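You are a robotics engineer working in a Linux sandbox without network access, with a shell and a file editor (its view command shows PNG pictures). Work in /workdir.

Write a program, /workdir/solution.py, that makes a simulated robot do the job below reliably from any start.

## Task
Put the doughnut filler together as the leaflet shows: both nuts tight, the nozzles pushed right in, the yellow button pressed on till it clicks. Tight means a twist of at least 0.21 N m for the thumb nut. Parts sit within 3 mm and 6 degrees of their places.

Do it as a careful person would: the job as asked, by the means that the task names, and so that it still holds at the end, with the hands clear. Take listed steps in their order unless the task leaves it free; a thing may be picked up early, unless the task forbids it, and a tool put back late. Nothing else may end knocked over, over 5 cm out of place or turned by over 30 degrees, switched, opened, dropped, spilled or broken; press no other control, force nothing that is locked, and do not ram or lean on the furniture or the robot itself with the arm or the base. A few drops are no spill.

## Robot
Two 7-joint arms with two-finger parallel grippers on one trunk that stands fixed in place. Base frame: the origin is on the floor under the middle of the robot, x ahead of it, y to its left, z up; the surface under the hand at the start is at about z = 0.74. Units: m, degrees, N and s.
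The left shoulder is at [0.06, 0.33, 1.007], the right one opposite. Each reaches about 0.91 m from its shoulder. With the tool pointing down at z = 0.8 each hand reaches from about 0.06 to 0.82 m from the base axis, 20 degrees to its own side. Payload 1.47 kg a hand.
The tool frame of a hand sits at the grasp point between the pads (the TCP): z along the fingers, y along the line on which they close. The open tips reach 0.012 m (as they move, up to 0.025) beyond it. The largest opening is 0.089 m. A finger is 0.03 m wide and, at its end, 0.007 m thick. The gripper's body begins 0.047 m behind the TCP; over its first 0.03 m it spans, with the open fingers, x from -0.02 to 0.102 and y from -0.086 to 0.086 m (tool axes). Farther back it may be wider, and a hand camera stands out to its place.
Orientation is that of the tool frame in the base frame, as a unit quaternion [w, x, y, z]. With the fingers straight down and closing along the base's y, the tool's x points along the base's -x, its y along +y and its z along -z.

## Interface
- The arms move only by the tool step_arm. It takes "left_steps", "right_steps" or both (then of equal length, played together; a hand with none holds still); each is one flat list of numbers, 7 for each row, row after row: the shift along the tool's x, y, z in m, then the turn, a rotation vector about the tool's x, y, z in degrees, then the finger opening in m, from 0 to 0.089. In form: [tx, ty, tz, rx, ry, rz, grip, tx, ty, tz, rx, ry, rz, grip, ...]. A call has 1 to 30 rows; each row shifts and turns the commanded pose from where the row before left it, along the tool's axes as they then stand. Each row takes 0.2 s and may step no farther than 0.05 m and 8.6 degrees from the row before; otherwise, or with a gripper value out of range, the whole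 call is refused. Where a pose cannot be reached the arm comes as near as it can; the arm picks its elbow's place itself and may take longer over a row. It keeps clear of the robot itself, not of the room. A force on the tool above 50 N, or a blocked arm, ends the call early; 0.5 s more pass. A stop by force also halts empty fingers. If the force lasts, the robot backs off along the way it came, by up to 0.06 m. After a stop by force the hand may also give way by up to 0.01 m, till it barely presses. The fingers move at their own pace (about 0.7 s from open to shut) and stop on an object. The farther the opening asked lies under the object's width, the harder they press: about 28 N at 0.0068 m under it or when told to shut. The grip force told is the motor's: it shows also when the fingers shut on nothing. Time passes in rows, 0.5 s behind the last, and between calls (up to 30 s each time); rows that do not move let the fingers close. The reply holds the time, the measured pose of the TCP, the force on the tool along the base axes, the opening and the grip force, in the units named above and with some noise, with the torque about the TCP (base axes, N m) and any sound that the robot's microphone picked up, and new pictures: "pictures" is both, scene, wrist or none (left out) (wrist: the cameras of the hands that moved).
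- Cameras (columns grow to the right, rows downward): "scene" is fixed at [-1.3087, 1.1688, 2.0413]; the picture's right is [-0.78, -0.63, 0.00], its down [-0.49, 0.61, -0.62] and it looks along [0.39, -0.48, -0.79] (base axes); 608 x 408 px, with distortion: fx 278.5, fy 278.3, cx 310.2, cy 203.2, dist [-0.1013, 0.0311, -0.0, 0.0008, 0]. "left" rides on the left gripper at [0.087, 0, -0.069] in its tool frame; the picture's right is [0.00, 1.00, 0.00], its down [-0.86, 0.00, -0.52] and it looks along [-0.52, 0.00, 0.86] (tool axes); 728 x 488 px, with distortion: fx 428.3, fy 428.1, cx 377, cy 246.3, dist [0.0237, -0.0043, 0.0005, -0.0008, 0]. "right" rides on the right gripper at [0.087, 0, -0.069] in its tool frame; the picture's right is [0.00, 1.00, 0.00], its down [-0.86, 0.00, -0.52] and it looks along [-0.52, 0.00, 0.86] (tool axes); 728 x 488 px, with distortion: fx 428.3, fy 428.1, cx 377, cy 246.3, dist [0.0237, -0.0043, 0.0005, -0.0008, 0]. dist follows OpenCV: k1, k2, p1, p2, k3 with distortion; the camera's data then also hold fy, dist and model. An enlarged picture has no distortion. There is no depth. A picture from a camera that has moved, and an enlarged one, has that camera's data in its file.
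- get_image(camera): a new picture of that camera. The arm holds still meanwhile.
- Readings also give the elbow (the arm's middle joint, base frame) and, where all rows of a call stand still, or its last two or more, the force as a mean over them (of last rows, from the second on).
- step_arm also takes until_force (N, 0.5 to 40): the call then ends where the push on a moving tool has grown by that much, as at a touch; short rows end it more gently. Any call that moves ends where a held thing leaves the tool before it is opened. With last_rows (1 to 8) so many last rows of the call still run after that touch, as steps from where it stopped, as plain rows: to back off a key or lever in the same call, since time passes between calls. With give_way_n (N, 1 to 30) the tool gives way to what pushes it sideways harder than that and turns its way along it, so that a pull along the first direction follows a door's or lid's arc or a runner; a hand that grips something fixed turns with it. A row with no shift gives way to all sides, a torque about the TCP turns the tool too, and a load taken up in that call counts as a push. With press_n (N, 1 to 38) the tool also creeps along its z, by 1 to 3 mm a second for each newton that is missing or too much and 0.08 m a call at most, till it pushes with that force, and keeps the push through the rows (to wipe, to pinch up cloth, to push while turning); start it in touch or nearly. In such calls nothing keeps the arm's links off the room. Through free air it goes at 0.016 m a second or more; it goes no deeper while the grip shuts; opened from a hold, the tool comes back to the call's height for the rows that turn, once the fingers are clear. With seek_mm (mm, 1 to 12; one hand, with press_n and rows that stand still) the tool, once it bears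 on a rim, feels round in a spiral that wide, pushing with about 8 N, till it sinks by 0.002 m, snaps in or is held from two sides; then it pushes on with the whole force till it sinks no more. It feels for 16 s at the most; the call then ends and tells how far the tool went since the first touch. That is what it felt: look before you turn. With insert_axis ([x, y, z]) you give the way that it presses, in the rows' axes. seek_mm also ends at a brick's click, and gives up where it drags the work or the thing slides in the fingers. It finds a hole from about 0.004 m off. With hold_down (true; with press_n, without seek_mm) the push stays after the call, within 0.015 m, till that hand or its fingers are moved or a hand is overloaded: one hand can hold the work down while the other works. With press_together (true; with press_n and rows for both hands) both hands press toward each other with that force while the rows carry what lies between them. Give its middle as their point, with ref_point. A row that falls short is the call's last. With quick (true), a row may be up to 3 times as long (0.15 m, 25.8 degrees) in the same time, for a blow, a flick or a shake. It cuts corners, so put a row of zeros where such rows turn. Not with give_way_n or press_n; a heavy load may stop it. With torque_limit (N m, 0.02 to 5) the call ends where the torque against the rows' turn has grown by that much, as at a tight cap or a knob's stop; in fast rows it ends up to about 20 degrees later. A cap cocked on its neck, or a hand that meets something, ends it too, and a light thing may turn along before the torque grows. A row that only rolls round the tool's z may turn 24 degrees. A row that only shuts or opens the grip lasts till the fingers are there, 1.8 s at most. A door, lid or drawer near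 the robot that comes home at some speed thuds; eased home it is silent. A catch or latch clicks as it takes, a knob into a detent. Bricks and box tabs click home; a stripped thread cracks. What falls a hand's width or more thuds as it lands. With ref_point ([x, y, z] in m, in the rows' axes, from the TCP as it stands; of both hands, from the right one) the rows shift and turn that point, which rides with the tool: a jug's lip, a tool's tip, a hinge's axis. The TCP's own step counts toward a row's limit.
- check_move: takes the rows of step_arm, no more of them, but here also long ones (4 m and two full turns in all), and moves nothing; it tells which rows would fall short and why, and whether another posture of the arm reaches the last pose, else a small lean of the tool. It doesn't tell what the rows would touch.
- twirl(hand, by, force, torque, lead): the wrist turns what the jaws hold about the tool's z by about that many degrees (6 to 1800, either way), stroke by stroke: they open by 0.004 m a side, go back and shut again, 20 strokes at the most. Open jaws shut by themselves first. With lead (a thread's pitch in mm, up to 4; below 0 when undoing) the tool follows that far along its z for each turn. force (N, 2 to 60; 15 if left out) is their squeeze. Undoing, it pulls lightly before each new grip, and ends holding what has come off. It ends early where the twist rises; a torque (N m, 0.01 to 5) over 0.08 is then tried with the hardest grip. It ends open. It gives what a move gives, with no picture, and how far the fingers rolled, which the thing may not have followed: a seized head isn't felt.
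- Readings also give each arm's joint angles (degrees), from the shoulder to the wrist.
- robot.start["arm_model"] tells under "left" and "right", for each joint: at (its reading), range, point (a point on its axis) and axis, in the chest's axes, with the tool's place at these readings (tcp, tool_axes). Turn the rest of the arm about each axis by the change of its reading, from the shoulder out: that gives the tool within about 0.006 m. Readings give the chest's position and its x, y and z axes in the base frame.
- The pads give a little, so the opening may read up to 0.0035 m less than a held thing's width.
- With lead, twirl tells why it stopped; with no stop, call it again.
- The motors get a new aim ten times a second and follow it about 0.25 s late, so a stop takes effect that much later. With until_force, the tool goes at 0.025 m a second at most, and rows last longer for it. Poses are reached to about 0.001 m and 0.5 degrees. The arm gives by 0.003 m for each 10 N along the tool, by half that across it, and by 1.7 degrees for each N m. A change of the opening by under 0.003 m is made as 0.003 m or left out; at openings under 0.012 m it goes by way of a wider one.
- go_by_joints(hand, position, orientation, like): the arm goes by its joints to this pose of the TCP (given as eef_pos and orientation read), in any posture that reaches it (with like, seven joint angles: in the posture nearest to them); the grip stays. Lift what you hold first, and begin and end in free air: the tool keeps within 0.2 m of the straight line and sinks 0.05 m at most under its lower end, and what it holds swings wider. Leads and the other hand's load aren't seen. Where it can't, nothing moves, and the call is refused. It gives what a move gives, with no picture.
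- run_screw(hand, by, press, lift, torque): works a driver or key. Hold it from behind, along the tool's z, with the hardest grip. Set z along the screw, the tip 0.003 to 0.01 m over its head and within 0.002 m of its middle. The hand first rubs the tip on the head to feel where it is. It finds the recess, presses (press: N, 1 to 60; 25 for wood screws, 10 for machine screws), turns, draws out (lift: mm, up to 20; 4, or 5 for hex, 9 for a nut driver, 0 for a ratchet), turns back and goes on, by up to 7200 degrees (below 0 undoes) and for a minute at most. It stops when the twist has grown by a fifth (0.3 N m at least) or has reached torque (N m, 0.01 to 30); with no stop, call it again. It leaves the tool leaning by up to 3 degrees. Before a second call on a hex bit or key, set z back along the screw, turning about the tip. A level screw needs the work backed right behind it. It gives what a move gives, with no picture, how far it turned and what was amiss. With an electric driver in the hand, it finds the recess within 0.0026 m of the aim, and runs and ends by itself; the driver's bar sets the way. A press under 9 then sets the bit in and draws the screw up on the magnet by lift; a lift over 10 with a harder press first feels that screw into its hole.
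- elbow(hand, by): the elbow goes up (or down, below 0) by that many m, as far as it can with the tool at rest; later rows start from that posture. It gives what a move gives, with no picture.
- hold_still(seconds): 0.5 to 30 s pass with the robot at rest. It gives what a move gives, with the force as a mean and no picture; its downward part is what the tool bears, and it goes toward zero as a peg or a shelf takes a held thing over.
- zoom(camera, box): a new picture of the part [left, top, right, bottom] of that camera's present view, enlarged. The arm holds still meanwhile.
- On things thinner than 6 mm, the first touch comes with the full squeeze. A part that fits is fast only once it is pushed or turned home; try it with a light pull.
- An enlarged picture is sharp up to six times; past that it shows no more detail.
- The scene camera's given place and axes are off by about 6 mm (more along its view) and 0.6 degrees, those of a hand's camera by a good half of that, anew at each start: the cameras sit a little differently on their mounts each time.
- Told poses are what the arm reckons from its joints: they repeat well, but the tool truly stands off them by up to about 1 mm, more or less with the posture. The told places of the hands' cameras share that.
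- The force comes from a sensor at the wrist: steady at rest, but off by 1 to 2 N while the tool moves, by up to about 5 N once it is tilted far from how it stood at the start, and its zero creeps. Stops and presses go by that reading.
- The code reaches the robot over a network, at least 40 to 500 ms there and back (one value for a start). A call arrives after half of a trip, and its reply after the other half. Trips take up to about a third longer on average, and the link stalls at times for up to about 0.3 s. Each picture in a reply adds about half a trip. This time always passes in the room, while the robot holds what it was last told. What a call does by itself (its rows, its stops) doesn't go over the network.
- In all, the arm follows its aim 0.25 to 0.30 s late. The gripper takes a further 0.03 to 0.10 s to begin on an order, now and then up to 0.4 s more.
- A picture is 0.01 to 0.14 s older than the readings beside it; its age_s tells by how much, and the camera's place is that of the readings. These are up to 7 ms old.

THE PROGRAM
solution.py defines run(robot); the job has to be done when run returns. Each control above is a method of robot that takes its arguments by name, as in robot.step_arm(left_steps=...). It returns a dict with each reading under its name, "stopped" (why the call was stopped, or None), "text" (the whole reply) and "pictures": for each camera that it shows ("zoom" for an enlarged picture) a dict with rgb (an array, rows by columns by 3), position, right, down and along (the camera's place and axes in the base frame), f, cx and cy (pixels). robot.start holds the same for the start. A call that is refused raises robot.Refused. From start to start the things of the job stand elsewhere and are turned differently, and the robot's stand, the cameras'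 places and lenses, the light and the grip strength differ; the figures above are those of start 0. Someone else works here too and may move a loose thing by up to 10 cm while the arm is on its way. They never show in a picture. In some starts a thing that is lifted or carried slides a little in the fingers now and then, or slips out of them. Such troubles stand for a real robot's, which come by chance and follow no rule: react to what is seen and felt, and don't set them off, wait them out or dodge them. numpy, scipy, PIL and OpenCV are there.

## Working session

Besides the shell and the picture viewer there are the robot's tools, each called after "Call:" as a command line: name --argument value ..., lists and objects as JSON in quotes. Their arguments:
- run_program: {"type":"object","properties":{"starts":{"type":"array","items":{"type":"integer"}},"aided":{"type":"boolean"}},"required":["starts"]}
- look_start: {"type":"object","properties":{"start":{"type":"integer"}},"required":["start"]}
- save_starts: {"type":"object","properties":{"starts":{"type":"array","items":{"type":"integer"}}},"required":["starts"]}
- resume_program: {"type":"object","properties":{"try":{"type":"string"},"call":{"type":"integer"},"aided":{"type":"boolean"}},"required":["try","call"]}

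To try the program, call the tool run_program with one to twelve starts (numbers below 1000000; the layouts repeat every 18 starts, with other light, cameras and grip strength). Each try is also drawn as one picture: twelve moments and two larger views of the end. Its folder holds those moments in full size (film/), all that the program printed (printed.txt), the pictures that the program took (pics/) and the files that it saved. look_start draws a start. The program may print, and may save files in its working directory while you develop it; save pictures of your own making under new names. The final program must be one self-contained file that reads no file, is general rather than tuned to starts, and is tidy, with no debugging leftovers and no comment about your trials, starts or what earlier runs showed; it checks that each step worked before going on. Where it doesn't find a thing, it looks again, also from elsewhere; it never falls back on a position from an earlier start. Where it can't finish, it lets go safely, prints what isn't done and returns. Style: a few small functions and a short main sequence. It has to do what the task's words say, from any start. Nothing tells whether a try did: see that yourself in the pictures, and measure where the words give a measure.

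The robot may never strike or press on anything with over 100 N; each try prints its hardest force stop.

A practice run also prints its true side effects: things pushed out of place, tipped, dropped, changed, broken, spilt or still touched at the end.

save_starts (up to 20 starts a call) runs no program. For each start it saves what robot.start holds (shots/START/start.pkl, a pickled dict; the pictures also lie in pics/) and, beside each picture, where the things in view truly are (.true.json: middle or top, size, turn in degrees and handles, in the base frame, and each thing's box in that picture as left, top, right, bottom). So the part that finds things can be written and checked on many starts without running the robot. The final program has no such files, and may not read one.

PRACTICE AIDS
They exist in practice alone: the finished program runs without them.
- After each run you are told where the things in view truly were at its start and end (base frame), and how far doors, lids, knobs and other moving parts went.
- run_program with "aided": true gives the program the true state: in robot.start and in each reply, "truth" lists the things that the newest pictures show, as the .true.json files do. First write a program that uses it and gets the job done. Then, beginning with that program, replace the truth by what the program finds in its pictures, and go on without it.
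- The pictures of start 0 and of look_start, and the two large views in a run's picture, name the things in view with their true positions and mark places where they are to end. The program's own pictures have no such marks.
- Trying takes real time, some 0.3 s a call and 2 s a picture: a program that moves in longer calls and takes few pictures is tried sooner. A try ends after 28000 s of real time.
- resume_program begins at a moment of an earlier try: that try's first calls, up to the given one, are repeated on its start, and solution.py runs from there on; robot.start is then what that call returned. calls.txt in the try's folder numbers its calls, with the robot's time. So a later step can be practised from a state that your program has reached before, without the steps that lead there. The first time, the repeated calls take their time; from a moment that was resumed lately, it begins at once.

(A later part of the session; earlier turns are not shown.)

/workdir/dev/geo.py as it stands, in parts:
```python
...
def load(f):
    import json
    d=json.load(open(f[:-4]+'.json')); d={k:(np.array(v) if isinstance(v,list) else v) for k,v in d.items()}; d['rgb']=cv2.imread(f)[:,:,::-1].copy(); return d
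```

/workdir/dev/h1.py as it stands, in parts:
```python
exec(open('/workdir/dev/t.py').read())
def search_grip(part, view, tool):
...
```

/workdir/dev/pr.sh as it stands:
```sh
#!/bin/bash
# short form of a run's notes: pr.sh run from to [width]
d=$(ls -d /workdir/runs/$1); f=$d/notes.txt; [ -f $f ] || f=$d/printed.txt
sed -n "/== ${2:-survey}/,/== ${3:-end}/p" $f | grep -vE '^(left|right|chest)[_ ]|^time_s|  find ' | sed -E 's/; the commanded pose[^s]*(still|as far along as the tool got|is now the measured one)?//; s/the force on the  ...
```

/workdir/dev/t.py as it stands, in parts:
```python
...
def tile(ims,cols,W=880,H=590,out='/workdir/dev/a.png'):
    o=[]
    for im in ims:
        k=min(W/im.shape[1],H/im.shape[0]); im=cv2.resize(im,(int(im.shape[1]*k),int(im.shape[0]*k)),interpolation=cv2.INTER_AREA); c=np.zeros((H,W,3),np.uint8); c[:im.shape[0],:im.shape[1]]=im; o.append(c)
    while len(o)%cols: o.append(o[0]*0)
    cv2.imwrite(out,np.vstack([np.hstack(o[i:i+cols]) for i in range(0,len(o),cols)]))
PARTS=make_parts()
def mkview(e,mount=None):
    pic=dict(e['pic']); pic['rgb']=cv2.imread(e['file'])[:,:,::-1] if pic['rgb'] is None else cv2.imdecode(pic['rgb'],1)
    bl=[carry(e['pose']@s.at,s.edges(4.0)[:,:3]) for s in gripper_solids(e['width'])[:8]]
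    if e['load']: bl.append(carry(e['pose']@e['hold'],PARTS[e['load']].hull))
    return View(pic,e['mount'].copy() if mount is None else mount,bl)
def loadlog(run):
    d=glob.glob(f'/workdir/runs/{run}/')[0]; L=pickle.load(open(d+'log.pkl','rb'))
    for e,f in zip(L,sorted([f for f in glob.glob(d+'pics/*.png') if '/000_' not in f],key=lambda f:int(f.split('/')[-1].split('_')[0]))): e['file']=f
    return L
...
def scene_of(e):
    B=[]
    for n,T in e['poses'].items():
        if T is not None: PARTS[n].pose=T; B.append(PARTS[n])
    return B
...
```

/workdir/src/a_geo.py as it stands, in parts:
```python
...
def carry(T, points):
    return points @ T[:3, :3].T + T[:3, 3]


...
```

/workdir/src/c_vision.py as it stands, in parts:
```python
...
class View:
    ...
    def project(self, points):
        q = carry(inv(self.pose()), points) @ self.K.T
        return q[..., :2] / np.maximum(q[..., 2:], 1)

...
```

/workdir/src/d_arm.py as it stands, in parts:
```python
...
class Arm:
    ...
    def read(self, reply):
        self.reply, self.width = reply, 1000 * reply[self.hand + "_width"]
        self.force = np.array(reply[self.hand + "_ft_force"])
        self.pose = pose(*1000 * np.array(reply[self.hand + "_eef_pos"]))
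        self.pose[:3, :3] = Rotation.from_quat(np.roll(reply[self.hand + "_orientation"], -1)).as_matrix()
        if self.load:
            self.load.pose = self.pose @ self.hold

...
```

View /workdir/dev/a.png

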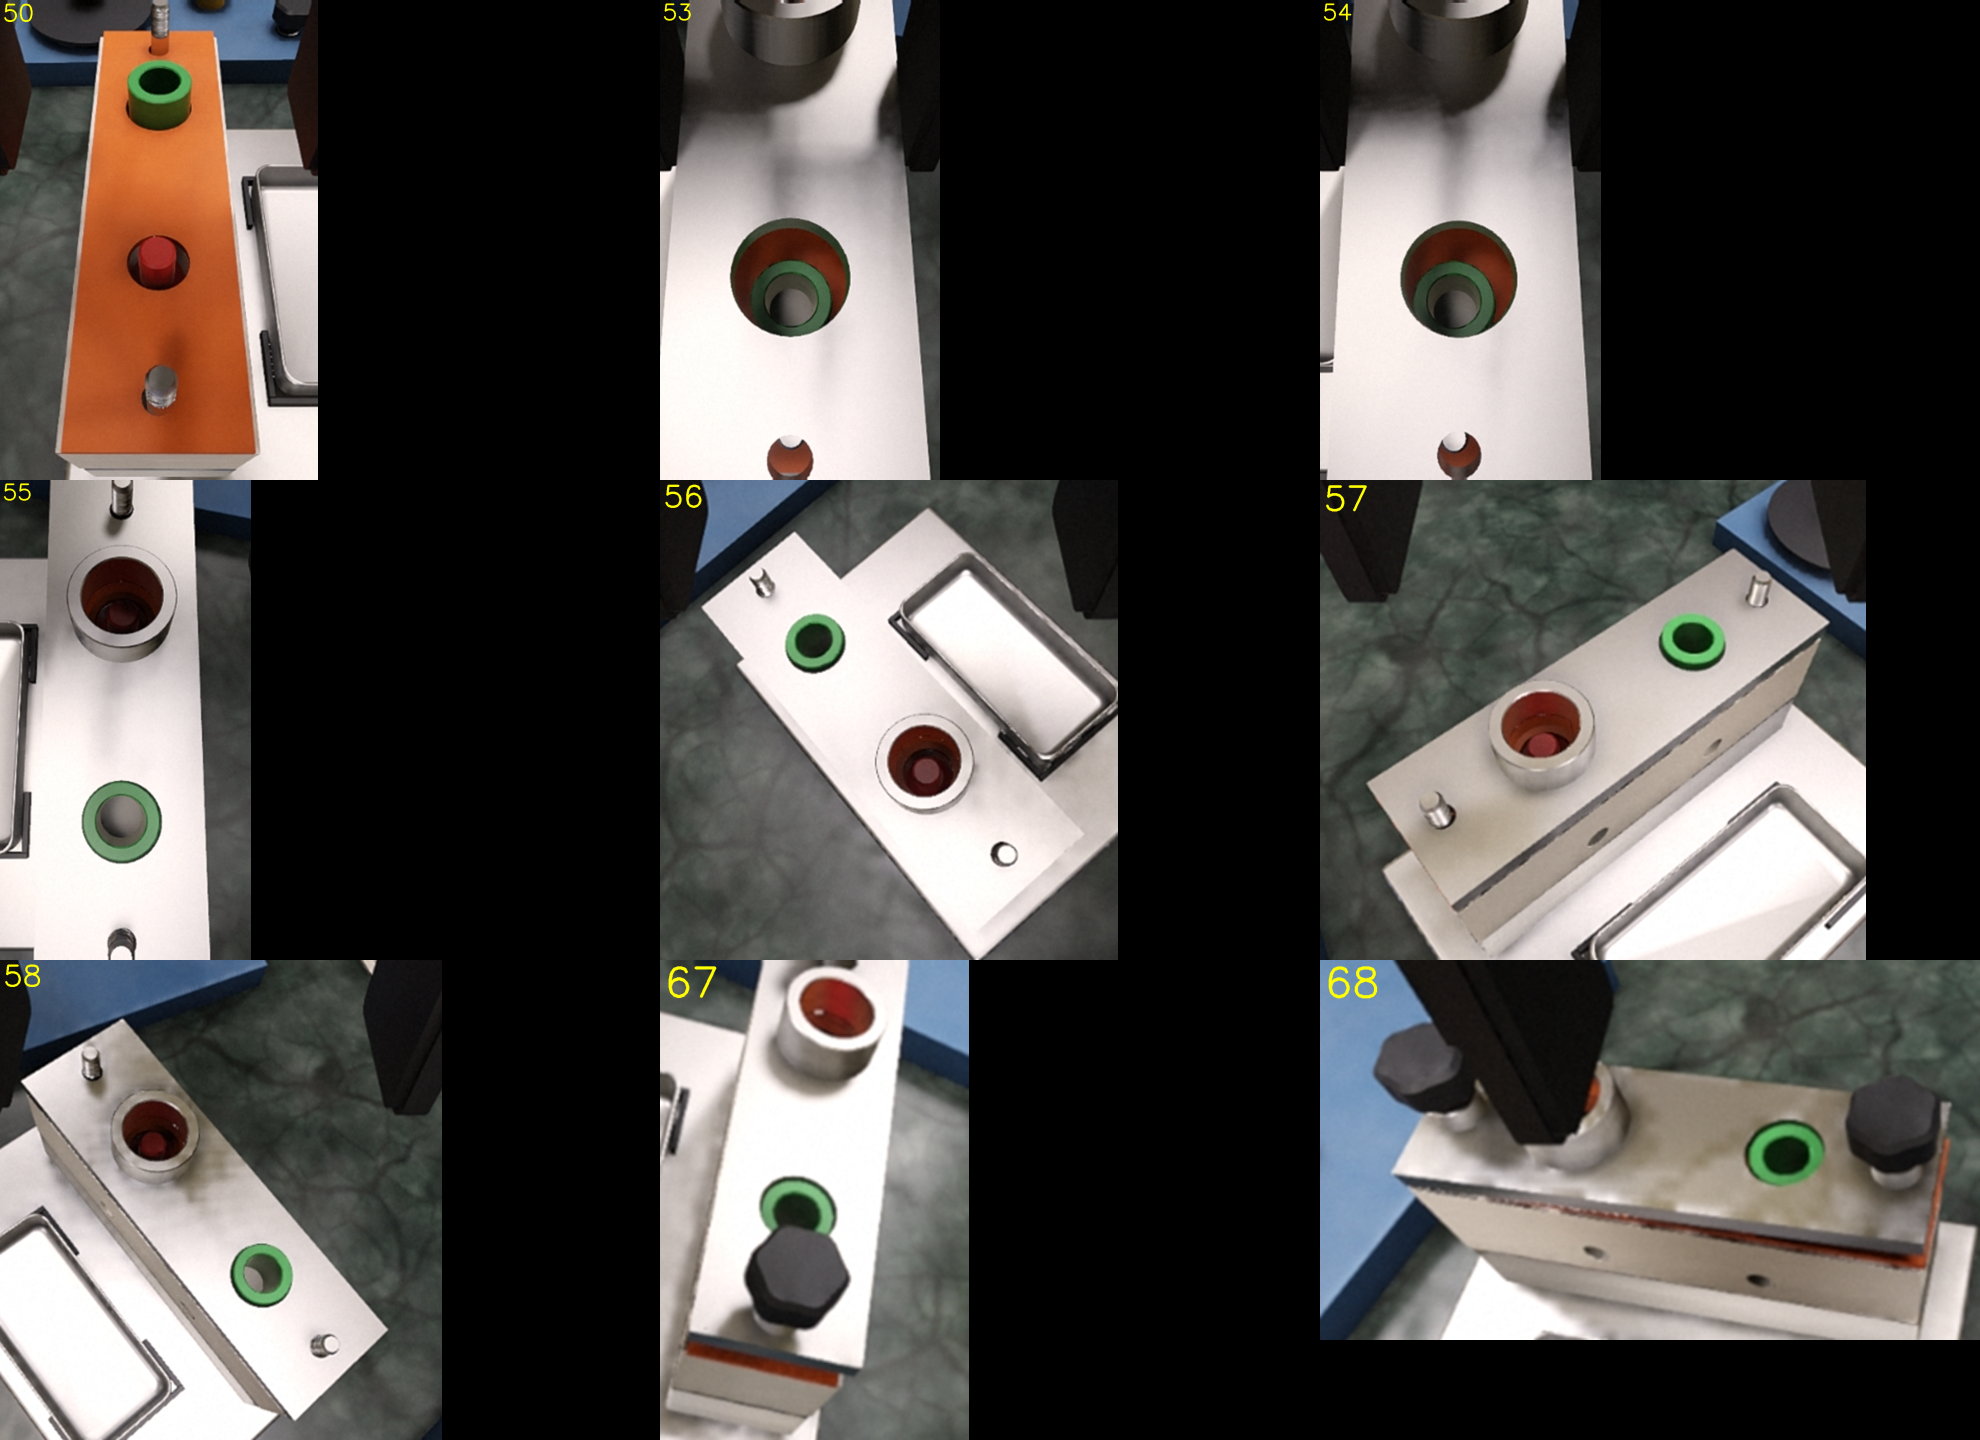

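```bash
cd /workdir; export OMP_NUM_THREADS=1; cat > /tmp/q.py <<'E'
exec(open('/workdir/dev/t.py').read())
L=loadlog('029_start208'); ims=[]
print(len(L))
for i in (57,61,63,66,69,72):
    e=L[i]; v=mkview(e); B=scene_of(L[i+1]); b=PARTS['block']
    uv=v.project(carry(b.pose,np.vstack([b.hull,b.hull+[0,0,45]])))
    a=np.maximum(uv.min(0)-10,0).astype(int); c=(uv.max(0)+10).astype(int)
    im=cv2.resize(v.rgb[a[1]:c[1],a[0]:c[0],::-1][::-1,::-1],None,fx=4,fy=4,interpolation=cv2.INTER_CUBIC); cv2.putText(im,str(i),(10,80),0,3,(0,255,255),5); ims.append(im)
tile(ims,2,950,640)
E
python3 /tmp/q.py; cat > /tmp/q2.py <<'E'
import json,glob,numpy as np
np.set_printoptions(precision=0,suppress=True,linewidth=200)
for s in range(18):
    T={}
    for f in glob.glob(f'/workdir/shots/{s}/pics/*.true.json'):
        for t in json.load(open(f))['things']: T[(t['name'],tuple(t['centre']))]=t
    B=[t for t in T.values() if t['name']=='drying board']; b=max(B,key=lambda t:t['centre'][2])
    for t in T.values():
        if 'leaflet' in t['name']:
            a=np.radians(b['yaw']); d=(np.array(t['centre'])-b['centre'])*1000
            print(s,np.array(t['centre'])*1000,np.array(t['size'])*1000,t['yaw'],t['tilt'],'| board',np.array(b['centre'])*1000,b['yaw'],'rel',np.array([np.cos(a)*d[0]+np.sin(a)*d[1],-np.sin(a)*d[0]+np.cos(a)*d[1]]),t['yaw']-b['yaw'])
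    print('    ',sorted({t['name'] for t in T.values()}-{'doughnut filler base','drip pan','pump block','green sleeve','gasket','head plate','custard hopper','hopper lid','plunger','drying board','leaflet'}))
E
python3 /tmp/q2.py
```

```text
87
     ['filling nozzle', 'plunger button', 'thumb nut']
     ['filling nozzle', 'plunger button', 'red valve', 'thumb nut']
2 [737. 223. 873.] [420. 193. 265.] -84.0 0 | board [412. 279. 761.] -89.0 rel [ 62. 324.] 5.0
     ['filling nozzle', 'plunger button', 'thumb nut']
     ['filling nozzle', 'plunger button', 'red valve', 'thumb nut']
     ['filling nozzle', 'plunger button', 'red valve', 'thumb nut']
     ['filling nozzle', 'plunger button', 'red valve', 'thumb nut']
     ['filling nozzle', 'plunger button', 'red valve', 'thumb nut']Traceback (most recent call last):
  File "/tmp/q2.py", line 7, in <module>
    B=[t for t in T.values() if t['name']=='drying board']; b=max(B,key=lambda t:t['centre'][2])
                                                              ~~~^^^^^^^^^^^^^^^^^^^^^^^^^^^^^^^
ValueError: max() iterable argument is empty
```

View /workdir/dev/a.png

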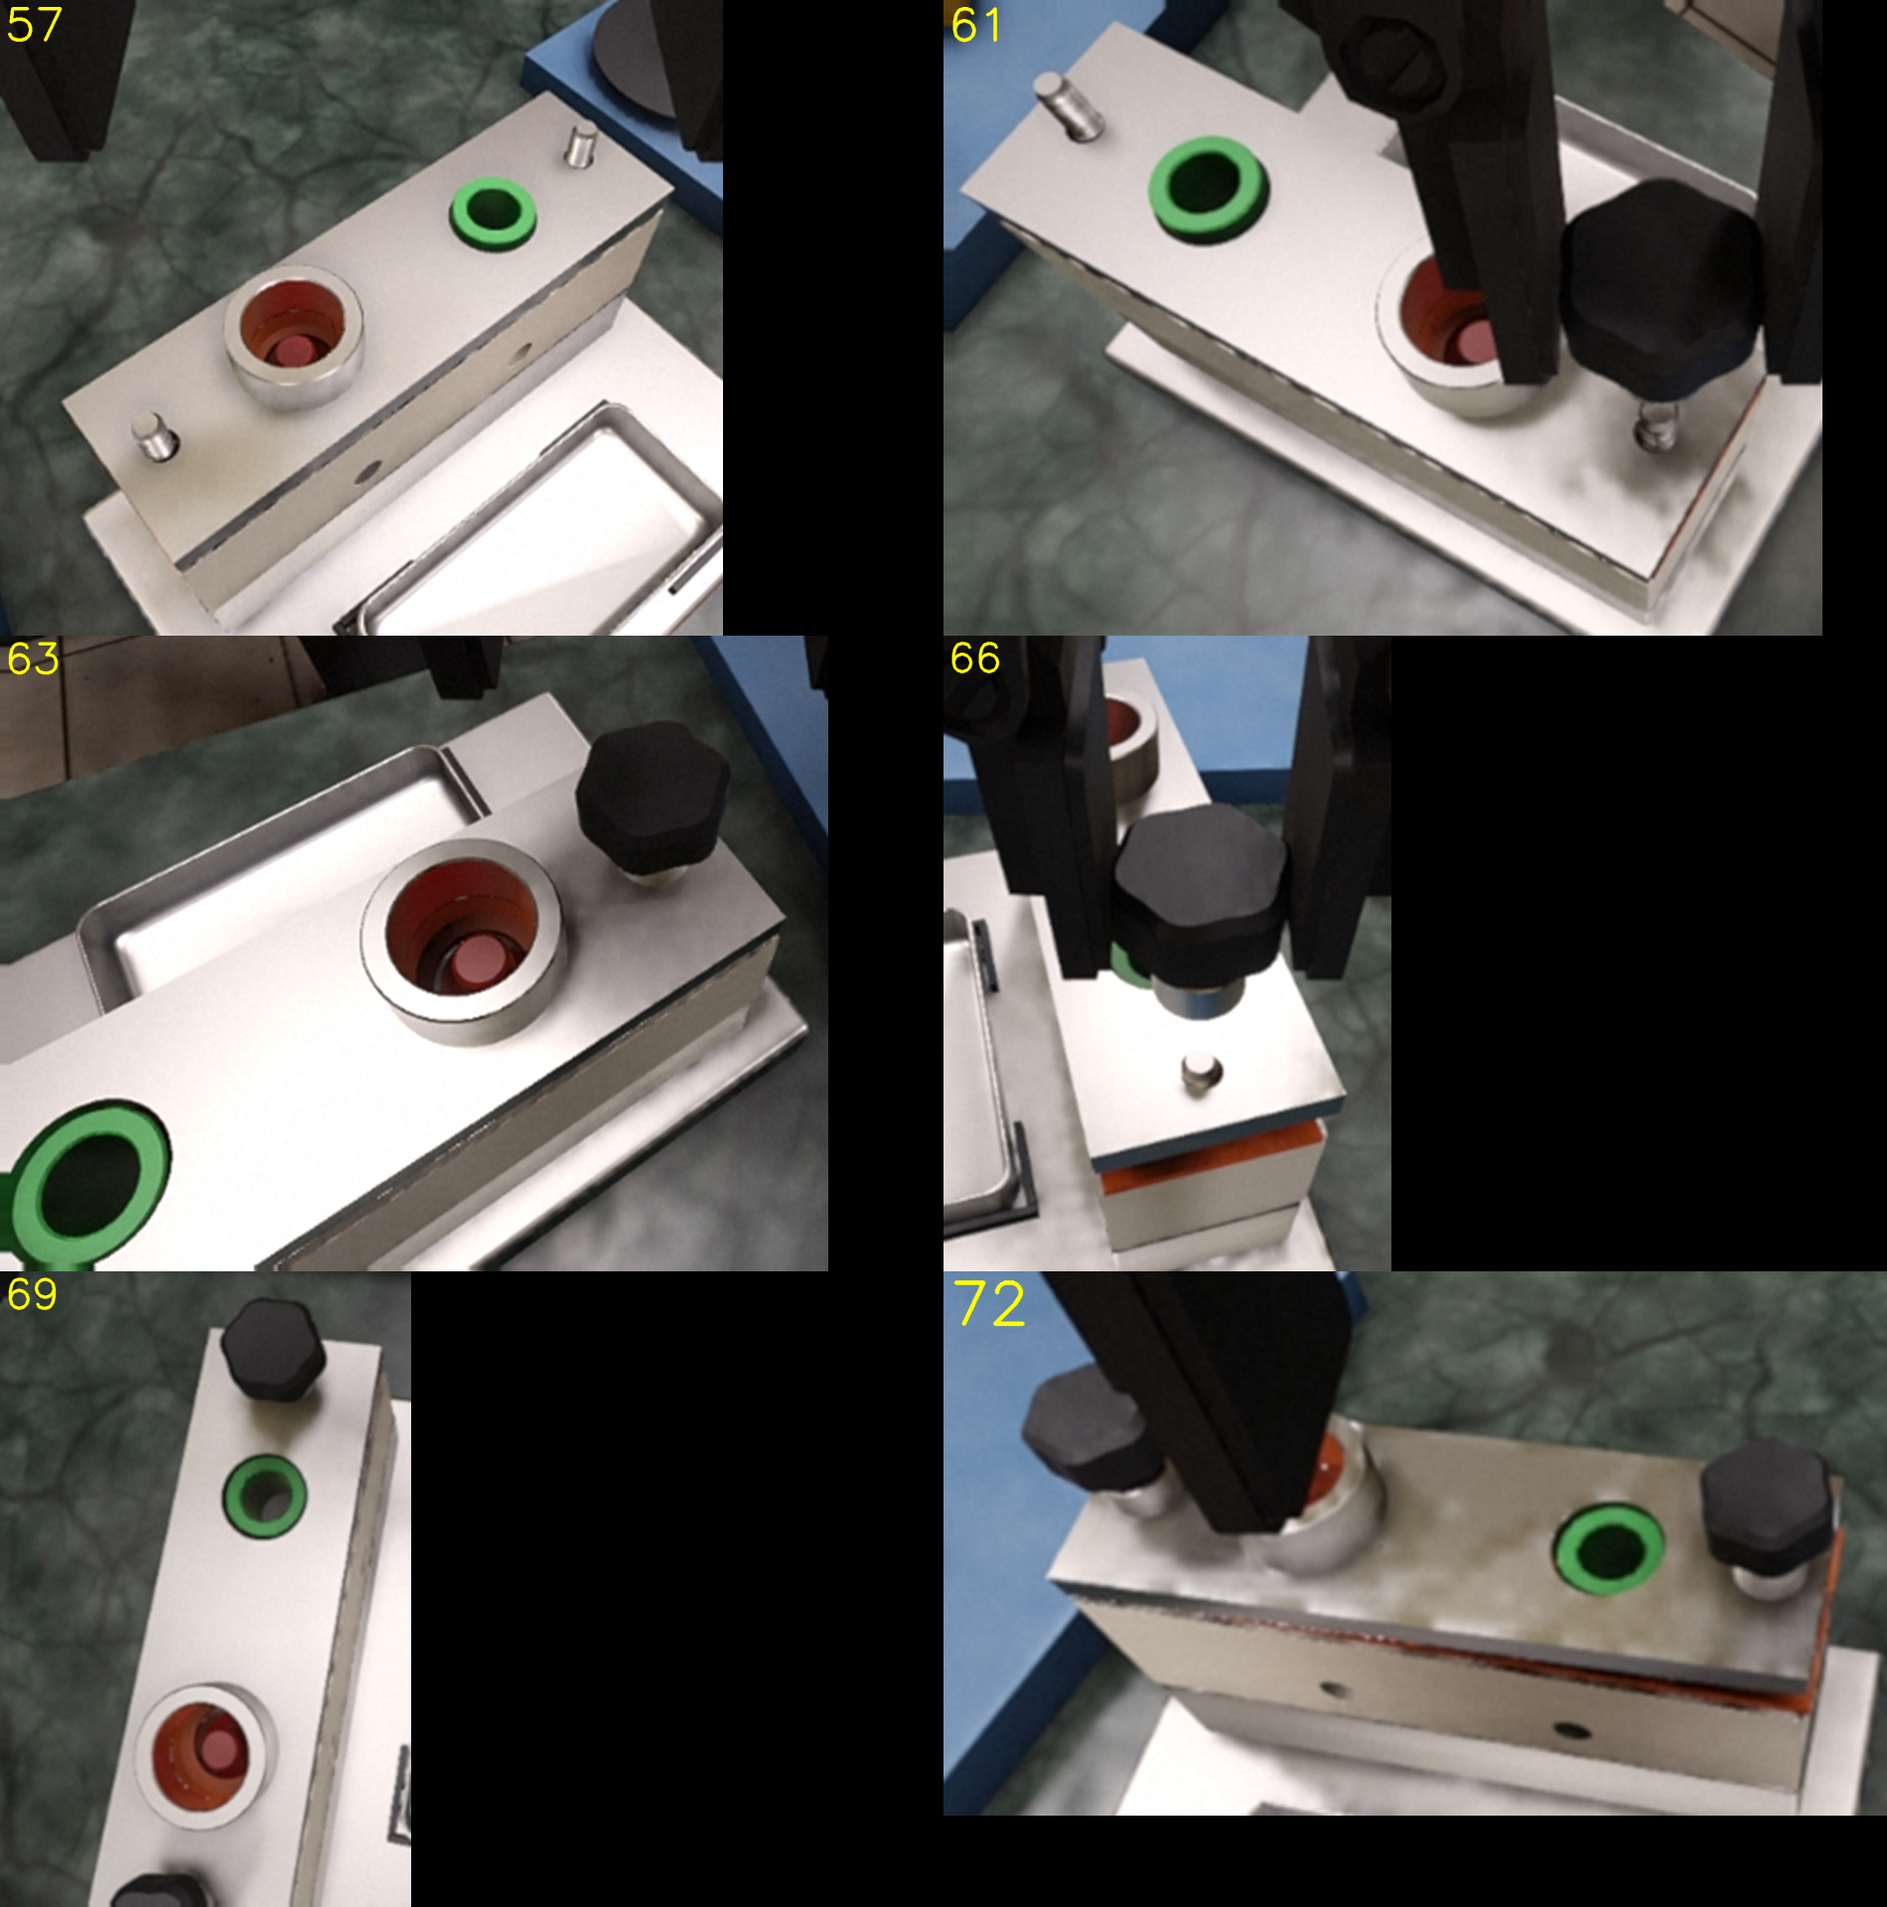

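```bash
cd /workdir; grep -n "SETBACK" runs/029_start200/notes.txt | cut -c1-150; dev/pr.sh 029_start200 "nozzle 1" button 190 | grep -v peck | head -70; for r in runs/021_* runs/029_*; do echo $r; sed -n '/== plate/,/== nut 1/p' $r/notes.txt | grep -E "lowered|sought|waggled|placed" | sed -E 's/ +/ /g; s/^\[[^]]*\]//' | cut -c1-90 | tr '\n' '|' | sed -E 's/placed view \[[0-9, ]*\]//g' | grep -E "sought"; done 2>/dev/null | grep -B1 sought | grep -v '^--'
```

```text
7:[39 117s] SETBACK the pan slipped out of the fingers [ 264.15 -261.49  792.2   -91.67    0.     -0.  ]
30:[82 198s] SETBACK the filler is not where it was [ 440.63  -35.17  883.9  -107.74    0.36   -1.27]
190:[319 1014s] SETBACK the plunger does not sit in its place [432.02 -99.18 824.64  16.52   0.54  -1.49]
215:[349 1109s] SETBACK the button is not where it was [ 401.13 -265.92  762.    -91.67    0.      0.  ]
[245 864s] == nozzle 1 13:18:49 cpu 122
[249 873s] pick nozzle 1 left lean 0 view 62 q 0.51 moved [-0. 0.85 1.26 0. -0. 0.17]
[252 878s] gripped 16.400000000000002 18.3 force [ 0.7 -0.6 0.6] off [ 0.13 -0.16 -0.6 -0.15 0.08 0.08]
[253 878s] held view 63 q 0.40 side [ 0. 0.15 0. -0.04 0. 0. ] seen [ 0.41 0.02 0.22 -0.01 0.79 -0.01]
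[254 880s] lifted 16.400000000000002 force [ 0.6 -0.3 0.1]
[256 885s] carried [ 87. 82. 79. 95. 120. 151. 151.] off 1.1 [ 29.9 4.1 15. 125.5 -1.7 50.6 17.9]
[257 886s] machine view [64] q 0.48 moved [ 0.16 -0.23 -1.06 0.01]
[257 886s] host q nan moved [ 0. -0. 0. -0.]
[257 886s] hold view 64 q 0.30 0.52 slid 0.8 [ 0. -0.23 0.43 -0.14 0.38 0.07]
[259 889s] machine view [64, 65] q 0.45 moved [0.08 0.07 0.48 0.12]
[259 889s] host q nan moved [ 0. -0. 0. -0.]
[259 889s] hold view 65 q 0.27 0.35 slid 1.7 [-0.73 -0.17 0.99 -0.14 -0.56 0.06]
[261 894s] lowered True short 1.4 off [-0. 0.67 0.2 0.28 -0.17 0.25] [ 0.6 -0.4 0.6] [0.06, 0.16, 0.0] 
[262 897s] pushed 10 [1.07 1.37 0.5 ] [-6.2 3.8 2.6]
[264 899s] go: off by 3.8
[266 901s] machine view [66] q 0.38 moved [ 0.21 -0.54 -0.51 -0.21]
[266 901s] placed view [66] q 0.39 misfit [0.17 1.41 3.39]
[266 901s] == nozzle 2 13:19:58 cpu 125
[270 908s] pick nozzle 2 left lean 0 view 67 q 0.51 moved [-0. 1.38 1.13 0. -0. 0.43]
[273 913s] gripped 16.8 17.4 force [ 0.9 -0.4 0.8] off [-0.28 -0.07 -0.7 0.08 0.24 0.08]
[274 914s] held view 68 q 0.39 side [-0. 0.02 -0. -0.3 0. 0. ] seen [-0.53 0.01 0.47 0.01 0.62 -0. ]
[275 915s] lifted 16.8 force [ 1.2 -0.7 0.3]
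[277 922s] carried [ 87. 82. 82. 63. 63. 69. 92. 150. 150.] off 0.5 [ 30.3 8.1 22.5 121.2 -4.3 51.2 26.3]
[278 923s] machine view [69] q 0.44 moved [-0.58 0.51 -0.03 0.05]
[278 923s] host q nan moved [-0. 0. 0. -0.]
[278 923s] hold view 69 q 0.33 0.44 slid 1.2 [ 0.32 -0.02 -1. -0.05 0.21 0.01]
[280 926s] machine view [69, 70] q 0.36 moved [ 0.39 0.2 0.59 -0.26]
[280 926s] host q nan moved [0. 0. 0. 0.]
[280 926s] hold view 70 q 0.31 0.39 slid 1.2 [ 0.1 -0.08 -0.5 0.01 -0.74 0.03]
[282 931s] lowered True short 1.1 off [-0. 0.25 0.7 -0.16 0.06 0.12] [0. 0.4 0.1] [0.06, 0.21, -0.01] 
[283 933s] pushed 10 [1.56 0.98 0.74] [-8. 6.5 3. ]
[285 936s] go: off by 4.0
[287 938s] machine view [71] q 0.34 moved [0.54 0.11 0.39 0.42]
[287 938s] placed view [71] q 0.49 misfit [ 0.11 -0.17 2.92]
[287 938s] == plunger 13:21:09 cpu 128
[292 948s] pick plunger right lean 0 view 72 q 0.68 moved [ 0.22 0.4 -0. -0. 0. 0. ]
[295 952s] gripped 15.299999999999999 21.5 force [-1.1 -0.6 0. ] off [ 0.12 -0.01 -0.02 -0.11 -0.01 -0.26]
[296 953s] held view 73 q 0.42 side [-0. 0.22 -0. 0.02 -0. 0. ] seen [-1.1 0.06 0.72 -0. -0.43 0.08]
[297 955s] lifted 15.299999999999999 force [-1.2 -0.5 -0.8]
[300 966s] carried [121. 121. 149. 149. 149. 149. 149. 149. 149. 152. 217. 242. 242. 242. 242. 242.] off 0.7 [-24.3 -11.3 52.6 121.4 10.2 66. 141.7]
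[301 967s] machine view [74] q 0.46 moved [-1.12 0.35 0.16 -0.2 ]
[301 967s] host q 0.46 moved [ 0.1 -0.15 -0. -0. ]
[301 967s] hold view 74 q 0.07 0.24 slid 6.3 [ 1.94 0.82 -1.4 0.02 2.68 0.01]
[302 969s] go: off by 16.7
[303 970s] go: off by 16.3
[305 972s] machine view [74, 75] q 0.42 moved [-0.06 0.08 -0.1 -0.01]
[305 972s] host q 0.45 moved [ 0.05 -0.09 -0. 0. ]
[305 972s] hold view 75 q 0.15 0.29 slid 4.1 [ 1.74 0.6 -1.33 0.01 1.33 -0.26]
[307 978s] lowered True short 2.5 off [-0.4 0.03 0. 0.07 0.15 0.04] [-1.1 -0.2 0.5] [0.04, -0.13, -0.01] 
[308 996s] sought False short -2.4 off [ 4.02 1.04 0. -0.1 -0.48 0.55] [2.6 0.7 7.5] [0.01, -0.18, 0.04] 
[310 998s] go: off by 5.6
[312 1000s] machine view [76] q 0.40 moved [-0.04 -0.05 0.22 0.09]
[312 1000s] placed view [76] q 0.18 misfit [1.45 1.71 2.32]
[319 1014s] machine view [76, 77, 78, 79] q 0.46 moved [-0.25 -0.19 -0.45 0.07]
[319 1014s] placed view [76, 77, 78, 79] q 0.14 misfit [ 0.61 -1.63 1.58]
[319 1014s] SETBACK the plunger does not sit in its place [432.02 -99.18 824.64 16.52 0.54 -1.49]
[326 1033s] FIND plunger 0.63 round [432.1 -97.85] at [ 412.39 -132.58 890.68] [151.72 0. 90. ]
[329 1069s] pick plunger right lean 45 view 83 q 0.51 moved [ 0.39 -0. -0.49 -0. -0.09 -0. ]
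[332 1073s] gripped 14.8 22.5 force [-1.3 0.3 -0.2] off [ 0.46 -0.66 -0.45 0.14 0.04 -0.08]
[333 1074s] held view 84 q 0.56 side [-0. -0.69 -0. 0.44 -0. -0. ] seen [-2.83 0.11 1.04 -0.08 1.06 0.05]
[334 1076s] lifted 14.8 force [-1.5 0.4 -1.4]
[336 1083s] carried [190. 188. 188. 199. 211. 222. 231. 237. 239.] off 1.0 [ 13.1 36.5 21.2 69.6 0.9 119. 18.5]
[337 1083s] machine view [85] q 0.40 moved [ 0.64 -0.12 -0.14 0.24]
[337 1083s] host q 0.70 moved [ 0.13 -0.13 -0. 0. ]
[337 1083s] hold view 85 q 0.51 0.62 slid 1.3 [-0.58 0.16 0.6 -0.17 1.3 0.11]
[339 1086s] machine view [85, 86] q 0.37 moved [ 0.06 -0.05 -0.29 0.02]
[339 1086s] host q 0.63 moved [ 0.03 0.09 -0. 0. ]
[339 1086s] hold view 86 q 0.44 0.61 slid 1.8 [-0.7 -0.11 0.9 -0.08 1.84 0.11]
[341 1092s] lowered False short -0.7 off [ 0.26 -0.58 -0.28 0.09 -0.14 0.16] [-2.1 0. 2.8] [-0.04, -0.08, 0.06] 
[344 1095s] machine view [87] q 0.52 moved [-0.92 0.62 0.58 -0.43]
runs/029_start200
 lowered True short 13.1 off [ 0.22 0.27 0. -0.02 0.12 0.2 ] [ 0.6 -0.2 -1.3] [0.03, 0.12,| sought True short -0.5 off [ 0.16 -0.04 -0. -0.02 0.2 -0.12] [ 1.6 -1. -0.5] [0.11, -0.02|  q 0.73 misfit [0.31 0.57 0.24]|
runs/029_start202
 lowered True short 21.9 off [ 0.17 0.19 -0. 0.02 -0.09 -0.03] [ 0.2 -0.2 -2.1] [0.05, 0.0| sought True short -0.3 off [-2.07 0.83 -0. 0.02 -0.34 -0.12] [0.9 0.3 0.2] [-0.08, 0.19, |  q 0.71 misfit [0.3 1.29 0.13]|
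runs/029_start203
 lowered True short 6.5 off [-0.37 0.56 -0. -0.19 0.02 -0.14] [-0.3 1.7 -1. ] [0.18, 0.14,| sought False short -0.2 off [ 1.43 -0.44 0. -0.6 -0.4 -0.69] [ 6.8 -1.9 0.3] [-0.03, -0.0|  q 0.77 misfit [1.38 1.78 0.2 ]|  q 0.65 misfit [0.8 1.11 0.81]|
runs/029_start205
 lowered True short 12.5 off [-0.06 -0.02 0. -0.11 0.17 0.32] [-0.3 -0.3 -1.6] [0.02, -0.0| sought True short -0.8 off [ 0.09 -0.57 0. -0.19 -3.49 0.86] [-0.1 -0.9 -1.1] [-0.03, -0.| lowered False short 0.4 off [ 0.3 -0.03 -0.02 -0.19 0.04 0.13] [-1.8 0.1 0.7] [0.1, -0.17|  q 0.75 misfit [0.82 1.35 0.57]|
runs/029_start206
 lowered True short 6.8 off [ 0.42 -0.2 0. 0.06 0.21 -0.2 ] [ 0.4 -0.8 -1. ] [0.1, 0.02, 0| sought False short 0.6 off [ 1.5 0.56 0.01 0.21 -0.85 -0.04] [7.2 3.7 3.4] [0.03, 0.19, -|  q 0.68 misfit [0.65 0.59 0.88]|
runs/029_start208
 lowered True short 21.0 off [ 0.11 -0.15 0.03 -0.15 -0.44 0.12] [-0.4 0.9 -2.1] [-0.12, -| sought True short 9.7 off [-0.61 1.03 -0.16 -0.53 4.11 -1.36] [-0.3 1. -0.4] [-0.03, -0.0| waggled False short -0.7 off [-0.33 0.57 -0.09 -0.19 3.92 -0.8 ] [-2.4 1.8 3.4] [-0.07, -| lowered True short 4.4 off [-0.12 -0.3 -0.04 -0.29 -0.51 0.01] [-0.7 0.6 -0.8] [-0.02, -0| sought True short -0.6 off [ 0.19 0.68 0.07 -0.55 1.19 0.54] [ 0.5 1.5 -0.3] [-0.15, -0.1|  q 0.66 misfit [0.68 2.73 1.37]|  q 0.69 misfit [0.77 1.19 0.52]|
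```

```bash
cd /workdir; cat src/d_arm.py src/z_dev.py dev/mk.py dev/r6.py
```

```text
# ---------------------------------------------------------------- the arms

CAMERA = pose(87, 0, -69, pitch=-31.1) @ pose(yaw=90)
WIDE = 89.0
JOINT_RANGES = np.array([[-140, 140], [-80, 118], [-175, 175], [38, 181], [-175, 175], [-95, 178], [-175, 175.0]])
UPPER_ARM, FOREARM, WRIST = np.array([[52.5, 0, 293], [-77.5, 0, 342.5], [-76, 0, 247]])
FOREARM_TUBE = Body([Cone(62, z, 62, z + 30, pose(FOREARM[0])) for z in range(120, 390, 30)])


def about(axis, angles):
    return Rotation.from_rotvec(np.outer(angles, np.eye(3)[axis])).as_matrix()


def posture(side, T):
    """The easiest joint angles for this tool pose and their strain (inf if out of reach); side is +1 for left."""
    q7 = np.radians(np.arange(-174, 175, 2.0)).repeat(2)
    R6 = T[:3, :3] @ np.diag([-1, -1, 1]) @ about(2, -q7)
    d6 = (T[:3, 3] - shoulder(side)) @ R6 - WRIST
    with np.errstate(invalid="ignore"):
        cosine = ((d6 ** 2).sum(1) - UPPER_ARM @ UPPER_ARM - FOREARM @ FOREARM) / 2 / norm(UPPER_ARM) / norm(FOREARM)
        q4 = np.arccos(cosine) + np.arctan2(*UPPER_ARM[::2]) - np.arctan2(*FOREARM[::2])
        d4 = about(1, -np.nan_to_num(q4)) @ UPPER_ARM + FOREARM
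        swing = np.arccos(d4[:, 2] / np.hypot(d6[:, 0], d6[:, 2]))
    q6 = np.arctan2(-d6[:, 0], d6[:, 2]) + np.resize([1, -1], len(q7)) * swing
    solved = np.isfinite(q4 + q6)
    if not solved.any():
        return None, np.inf
    q4, q6, q7, d4, d6, R6 = (a[solved] for a in (q4, q6, q7, d4, d6, R6))
    d5 = np.einsum("nij,nj->ni", about(1, q6), d6)
    q5 = np.arctan2(-d5[:, 1] * d4[:, 0], d5[:, 0] * d4[:, 0])
    R3 = R6 @ about(1, -q6) @ about(2, -q5) @ about(1, -q4)
    q = np.c_[np.arctan2(R3[:, 1, 2], R3[:, 0, 2]), np.arccos(np.clip(R3[:, 2, 2], -1, 1)),
              np.arctan2(R3[:, 2, 1], -R3[:, 2, 0]), q4, q5, q6, q7]
    q = np.degrees(q) * np.resize([-side, 1], 7)
    q = np.vstack([q, q * [1, -1, 1, 1, 1, 1, 1] + [180, 0, 180, 0, 0, 0, 0]])
    middle = JOINT_RANGES.mean(1)
    q = (q - middle + 180) % 360 - 180 + middle
    room = np.minimum(q - JOINT_RANGES[:, 0], JOINT_RANGES[:, 1] - q)
    strain = (q[:, 2] / 60) ** 2 + (q[:, 4] / 60) ** 2 + (np.maximum(0, 20 - room) ** 2).sum(1) / 200
    strain[(room.min(1) < 0) | (strain > 4)] = np.inf
    return q[strain.argmin()], strain.min()


def shoulder(side):
    return np.array([60, 330 * side, 1007.0])


def elbow(side, T):
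    """The forearm's pose for this tool pose."""
    q = posture(side, T)[0]
    return pose(*shoulder(side), -side * q[0], q[1]) @ pose(yaw=-side * q[2]) @ pose(*UPPER_ARM, 0, q[3])


class Arm:
    def __init__(self, robot, hand):
        self.robot, self.hand, self.side = robot, hand, 1 if hand == "left" else -1
        self.mount, self.opening = np.zeros(6), WIDE
        self.load, self.grasp = None, None      # the held part and how it was pinched
        self.hold = None                        # its pose in the tool frame
        self.seen = None                        # that pose as the camera alone makes it out
        self.origin = None                      # where the held part was taken from
        self.heard = ""                         # the sounds since this was last cleared
        self.read(robot.start)
        self.aim = self.pose                    # the commanded pose

    def read(self, reply):
        self.reply, self.width = reply, 1000 * reply[self.hand + "_width"]
        self.force = np.array(reply[self.hand + "_ft_force"])
        self.pose = pose(*1000 * np.array(reply[self.hand + "_eef_pos"]))
        self.pose[:3, :3] = Rotation.from_quat(np.roll(reply[self.hand + "_orientation"], -1)).as_matrix()
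        if self.load:
            self.load.pose = self.pose @ self.hold

    def call(self, control, aim=None, **arguments):
        """Works a control that is meant to end at `aim`; returns why it stopped early, if it did."""
        try:
            self.read(getattr(self.robot, control)(**arguments))
        except self.robot.Refused as refusal:
            raise NoWay(f"{control} was refused: {refusal}") from None
        self.aim = self.pose if aim is None or self.reply["stopped"] or self.off(aim) > 8 else aim
        self.heard += "".join(line for line in self.reply["text"].splitlines() if line.startswith("heard"))
        if self.load and (not self.grips() or "left the tool" in (self.reply["stopped"] or "")):
            part, self.load = self.load, None
            raise Setback(f"the {part.name} slipped out of the fingers")
        return self.reply["stopped"]

    def grips(self):
        return self.width > max(0.8, self.grasp.width - 5)

    def play(self, rows, aim=None, **options):
        """Plays rows of (shift, turn) at the present opening."""
        steps = [float(v) for row in rows for v in (*np.divide(row[:3], 1000), *row[3:], self.opening / 1000)]
        return self.call("step_arm", aim, **{self.hand + "_steps": steps}, **options)

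    def follow(self, poses, **options):
        for first in range(0, len(poses), 30):
            leg = poses[first:first + 30]
            rows = [np.r_[(B - A)[:3, 3] @ A[:3, :3], turn_between(A, B)] for A, B in zip([self.aim, *leg], leg)]
            if self.play(rows, leg[-1], **options) or self.off(leg[-1]) > 8:
                break
        return self.reply["stopped"]

    def path(self, T, pace, roll=0.0):
        """Poses on the straight way to T, `pace` mm apart; so much of the turn is made by rolling the wrist."""
        unrolled = T @ pose(yaw=-roll)
        rows = max(norm((T - self.aim)[:3, 3]) / pace, (norm(turn_between(self.aim, unrolled)) + abs(roll)) / 7)
        return [between(self.aim, unrolled, s) @ pose(yaw=s * roll) for s in np.linspace(0, 1, int(rows + 2))[1:]]

    def feel(self, T, pace, force):
        """Moves toward T till something pushes back with this force."""
        return self.follow(self.path(T, pace), until_force=force)

    def go(self, T, pace=35.0):
        """Glides through free air and makes sure of getting there."""
        stopped = self.follow(self.path(T, pace))
        for _ in range(3):
            if not stopped and self.off(T) > 2:
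                note("  go: off by %.1f" % self.off(T))  #DEV
                self.aim = self.pose
                stopped = self.follow(self.path(T, 10))
        if stopped or self.off(T) > 8:
            raise Setback(f"the {self.hand} hand did not arrive ({stopped or 'out of reach'})")

    def off(self, T):
        return max(norm((T - self.pose)[:3, 3]), norm(turn_between(self.pose, T)))

    def swing(self, T):
        """Goes by the joints; for use between poses high over the table."""
        joints, strain = posture(self.side, T)
        if strain == np.inf:
            raise NoWay(f"the {self.hand} hand cannot reach that far")
        orientation = np.roll(Rotation.from_matrix(T[:3, :3]).as_quat(), 1)
        if self.call("go_by_joints", T, hand=self.hand, position=(T[:3, 3] / 1000).tolist(),
                     orientation=orientation.tolist(), like=joints.tolist()):
            raise Setback(f"the {self.hand} arm was stopped: {self.reply['stopped']}")

    def grip(self, opening):
        self.opening = float(np.clip(opening, 0, WIDE))
        self.play(np.zeros((1, 6)), self.aim)

    def look(self):
        self.play(np.zeros((1, 6)), self.aim, pictures="wrist")
        picture = self.reply["pictures"][self.hand]
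        blockers = [carry(self.pose, cloud) for cloud in gripper(round(self.width)).clouds[:8]]
        if self.load:
            blockers.append(carry(self.load.pose, self.load.hull))
        return View(picture, self.mount, blockers)

    def outward(self, point):
        """The bearing of a point from this arm's shoulder."""
        dx, dy, _ = point - shoulder(self.side)
        return np.degrees(np.arctan2(dy, dx))

    def viewpoint(self, target, turn, height):
        """A tool pose, at least `height` up, whose camera looks at the target from about overhead."""
        for lean, tilt in itertools.product(range(0, 60, 8), (15, 30)):
            T = pose(*target, self.outward(target), -lean) @ pose(yaw=turn, pitch=tilt) @ DOWN
            sight = (T @ CAMERA)[:3, 2]
            T = shifted(T, -T[:3, :3] @ CAMERA[:3, 3])
            T = shifted(T, sight * (height - T[2, 3]) / sight[2])
            if sight[2] < -0.6 and posture(self.side, T)[1] < 1.5:
                return T
        return None


# ---- dev only
import pickle, time, traceback
np.set_printoptions(precision=2, suppress=True, linewidth=200)
LOG = []; FEAT = []; FINDS = []
def desc(T):
    import warnings; warnings.simplefilter('ignore')
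    return np.r_[T[:3, 3], Rotation.from_matrix(T[:3, :3]).as_euler('ZYX', degrees=True)]
_look = Arm.look
def look(self):
    v = _look(self)
    pic = dict(self.reply['pictures'][self.hand]); pic['rgb'] = None
    LOG.append(dict(hand=self.hand, pic=pic, pose=self.pose, width=self.width, mount=self.mount.copy(), t=self.reply['time_s'],
                    load=self.load and self.load.name, hold=self.hold, seen=self.seen, truth=self.reply.get('truth'),
                    poses={n: p.pose for n, p in BENCH[0].parts.items()}, boards=[b.pose for b in BENCH[0].boards], machine=[p.name for p in BENCH[0].machine]))
    v.index = len(LOG) - 1
    return v
def odd(arm):
    return ' | '.join(l for l in arm.reply['text'].splitlines() if not l.startswith(('left_', 'right_', 'chest', 'time_s')) and 'joints allow' not in l)
Arm.look = look
BENCH = []
_init = Bench.__init__
def init(self, robot): _init(self, robot); BENCH[:] = [self]
Bench.__init__ = init
def save_log(): pickle.dump(LOG, open('log.pkl', 'wb')); pickle.dump(FINDS, open('finds.pkl', 'wb'))
NOTES = []
def note(*a):
    if not NOTES: NOTES.append(open('notes.txt', 'w'))
    print('[%d %.0fs]' % (CALLS[0], NOW[0]), *a, flush=True, file=NOTES[0])
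CALLS, NOW, CKPT = [0], [0.0], {}
class Counted:
    def __init__(s, robot): s._r = robot; s.start = robot.start; s.Refused = robot.Refused
    def __getattr__(s, n):
        f = getattr(s._r, n)
        def g(**k):
            CALLS[0] += 1
            r = f(**k); NOW[0] = r.get('time_s', NOW[0])
            if 'left_eef_pos' in r: s.last = CALLS[0]
            return r
        return g
def checkpoint(bench, name):
    CKPT[name] = dict(call=CALLS[0], poses={n: p.pose for n, p in bench.parts.items()}, boards=[b.pose for b in bench.boards],
                      machine=[p.name for p in bench.machine], arms=[(a.mount.copy(), a.opening, a.load and a.load.name, a.hold) for a in bench.arms])
    pickle.dump(CKPT, open('ckpt.pkl', 'wb')); save_log(); note('==', name, time.strftime('%H:%M:%S'), 'cpu %.0f' % time.process_time())
def restore(bench, c):
    CALLS[0] = c['call']
    for n, T in c['poses'].items(): bench.parts[n].pose = T
    for b, T in zip(bench.boards, c['boards']): b.pose = T
    bench.machine = [bench.parts[n] for n in c['machine']]
    for a, (m, o, l, h) in zip(bench.arms, c['arms']): a.mount[:] = m; a.opening = o; a.load = l and bench.parts[l]; a.hold = h
RESUME = None
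# usage: mk.py driver [UPTO] [run ckptname]
import sys,glob,pickle,base64,subprocess
src=''.join(open(f).read() for f in sorted(glob.glob('/workdir/src/[a-y]_*.py')))
if sys.argv[1]=='final':
    src=''.join(l for l in src.splitlines(True) if not l.rstrip().endswith('#DEV'))
else:
    src+=open('/workdir/src/z_dev.py').read()+open(f'/workdir/dev/{sys.argv[1]}.py').read()
    src+=f"\nUPTO={sys.argv[2] if len(sys.argv)>2 else 99}\n"
    if len(sys.argv)>3:
        c=pickle.load(open(glob.glob(f'/workdir/runs/{sys.argv[3]}*/ckpt.pkl')[0],'rb'))[sys.argv[4]]
        src+=f"import base64\nRESUME=pickle.loads(base64.b64decode({base64.b64encode(pickle.dumps(c))!r}))\n"
        print('resume at call',c['call'])
open('/workdir/solution.py','w').write(src)
subprocess.run(['python3','-c','import solution'],cwd='/workdir')
# plain driver: the real run(), with logging, optional resume
LOST={}; RESUME=None; NOTWIRL=False
def DROP(arm,poses): return False
_run=run
def run(robot):
    try:
        if RESUME:
            bench=Bench(Counted(robot)); restore(bench,RESUME)
            bench.keep_out.append(Body([Box(600, 10, z, z + 31) for z in range(0, 310, 31)], bench.boards[0].pose @ pose(20, 200, roll=-25)))
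            for step in STEPS[:UPTO]:
                if bench.parts[step.part] in bench.machine: continue
                if step.part in LOST: bench.parts[step.part].pose=pose(*LOST[step.part],762); find(bench,bench.parts[step.part])
                checkpoint(bench,step.part); attempt(bench,bench.parts[step.part],lambda: fit_part(bench,step))
            let_go(bench)
        else: _run(Counted(robot))
    except Exception: traceback.print_exc(); note('CRASH')
    checkpoint(BENCH[0],'end')
```

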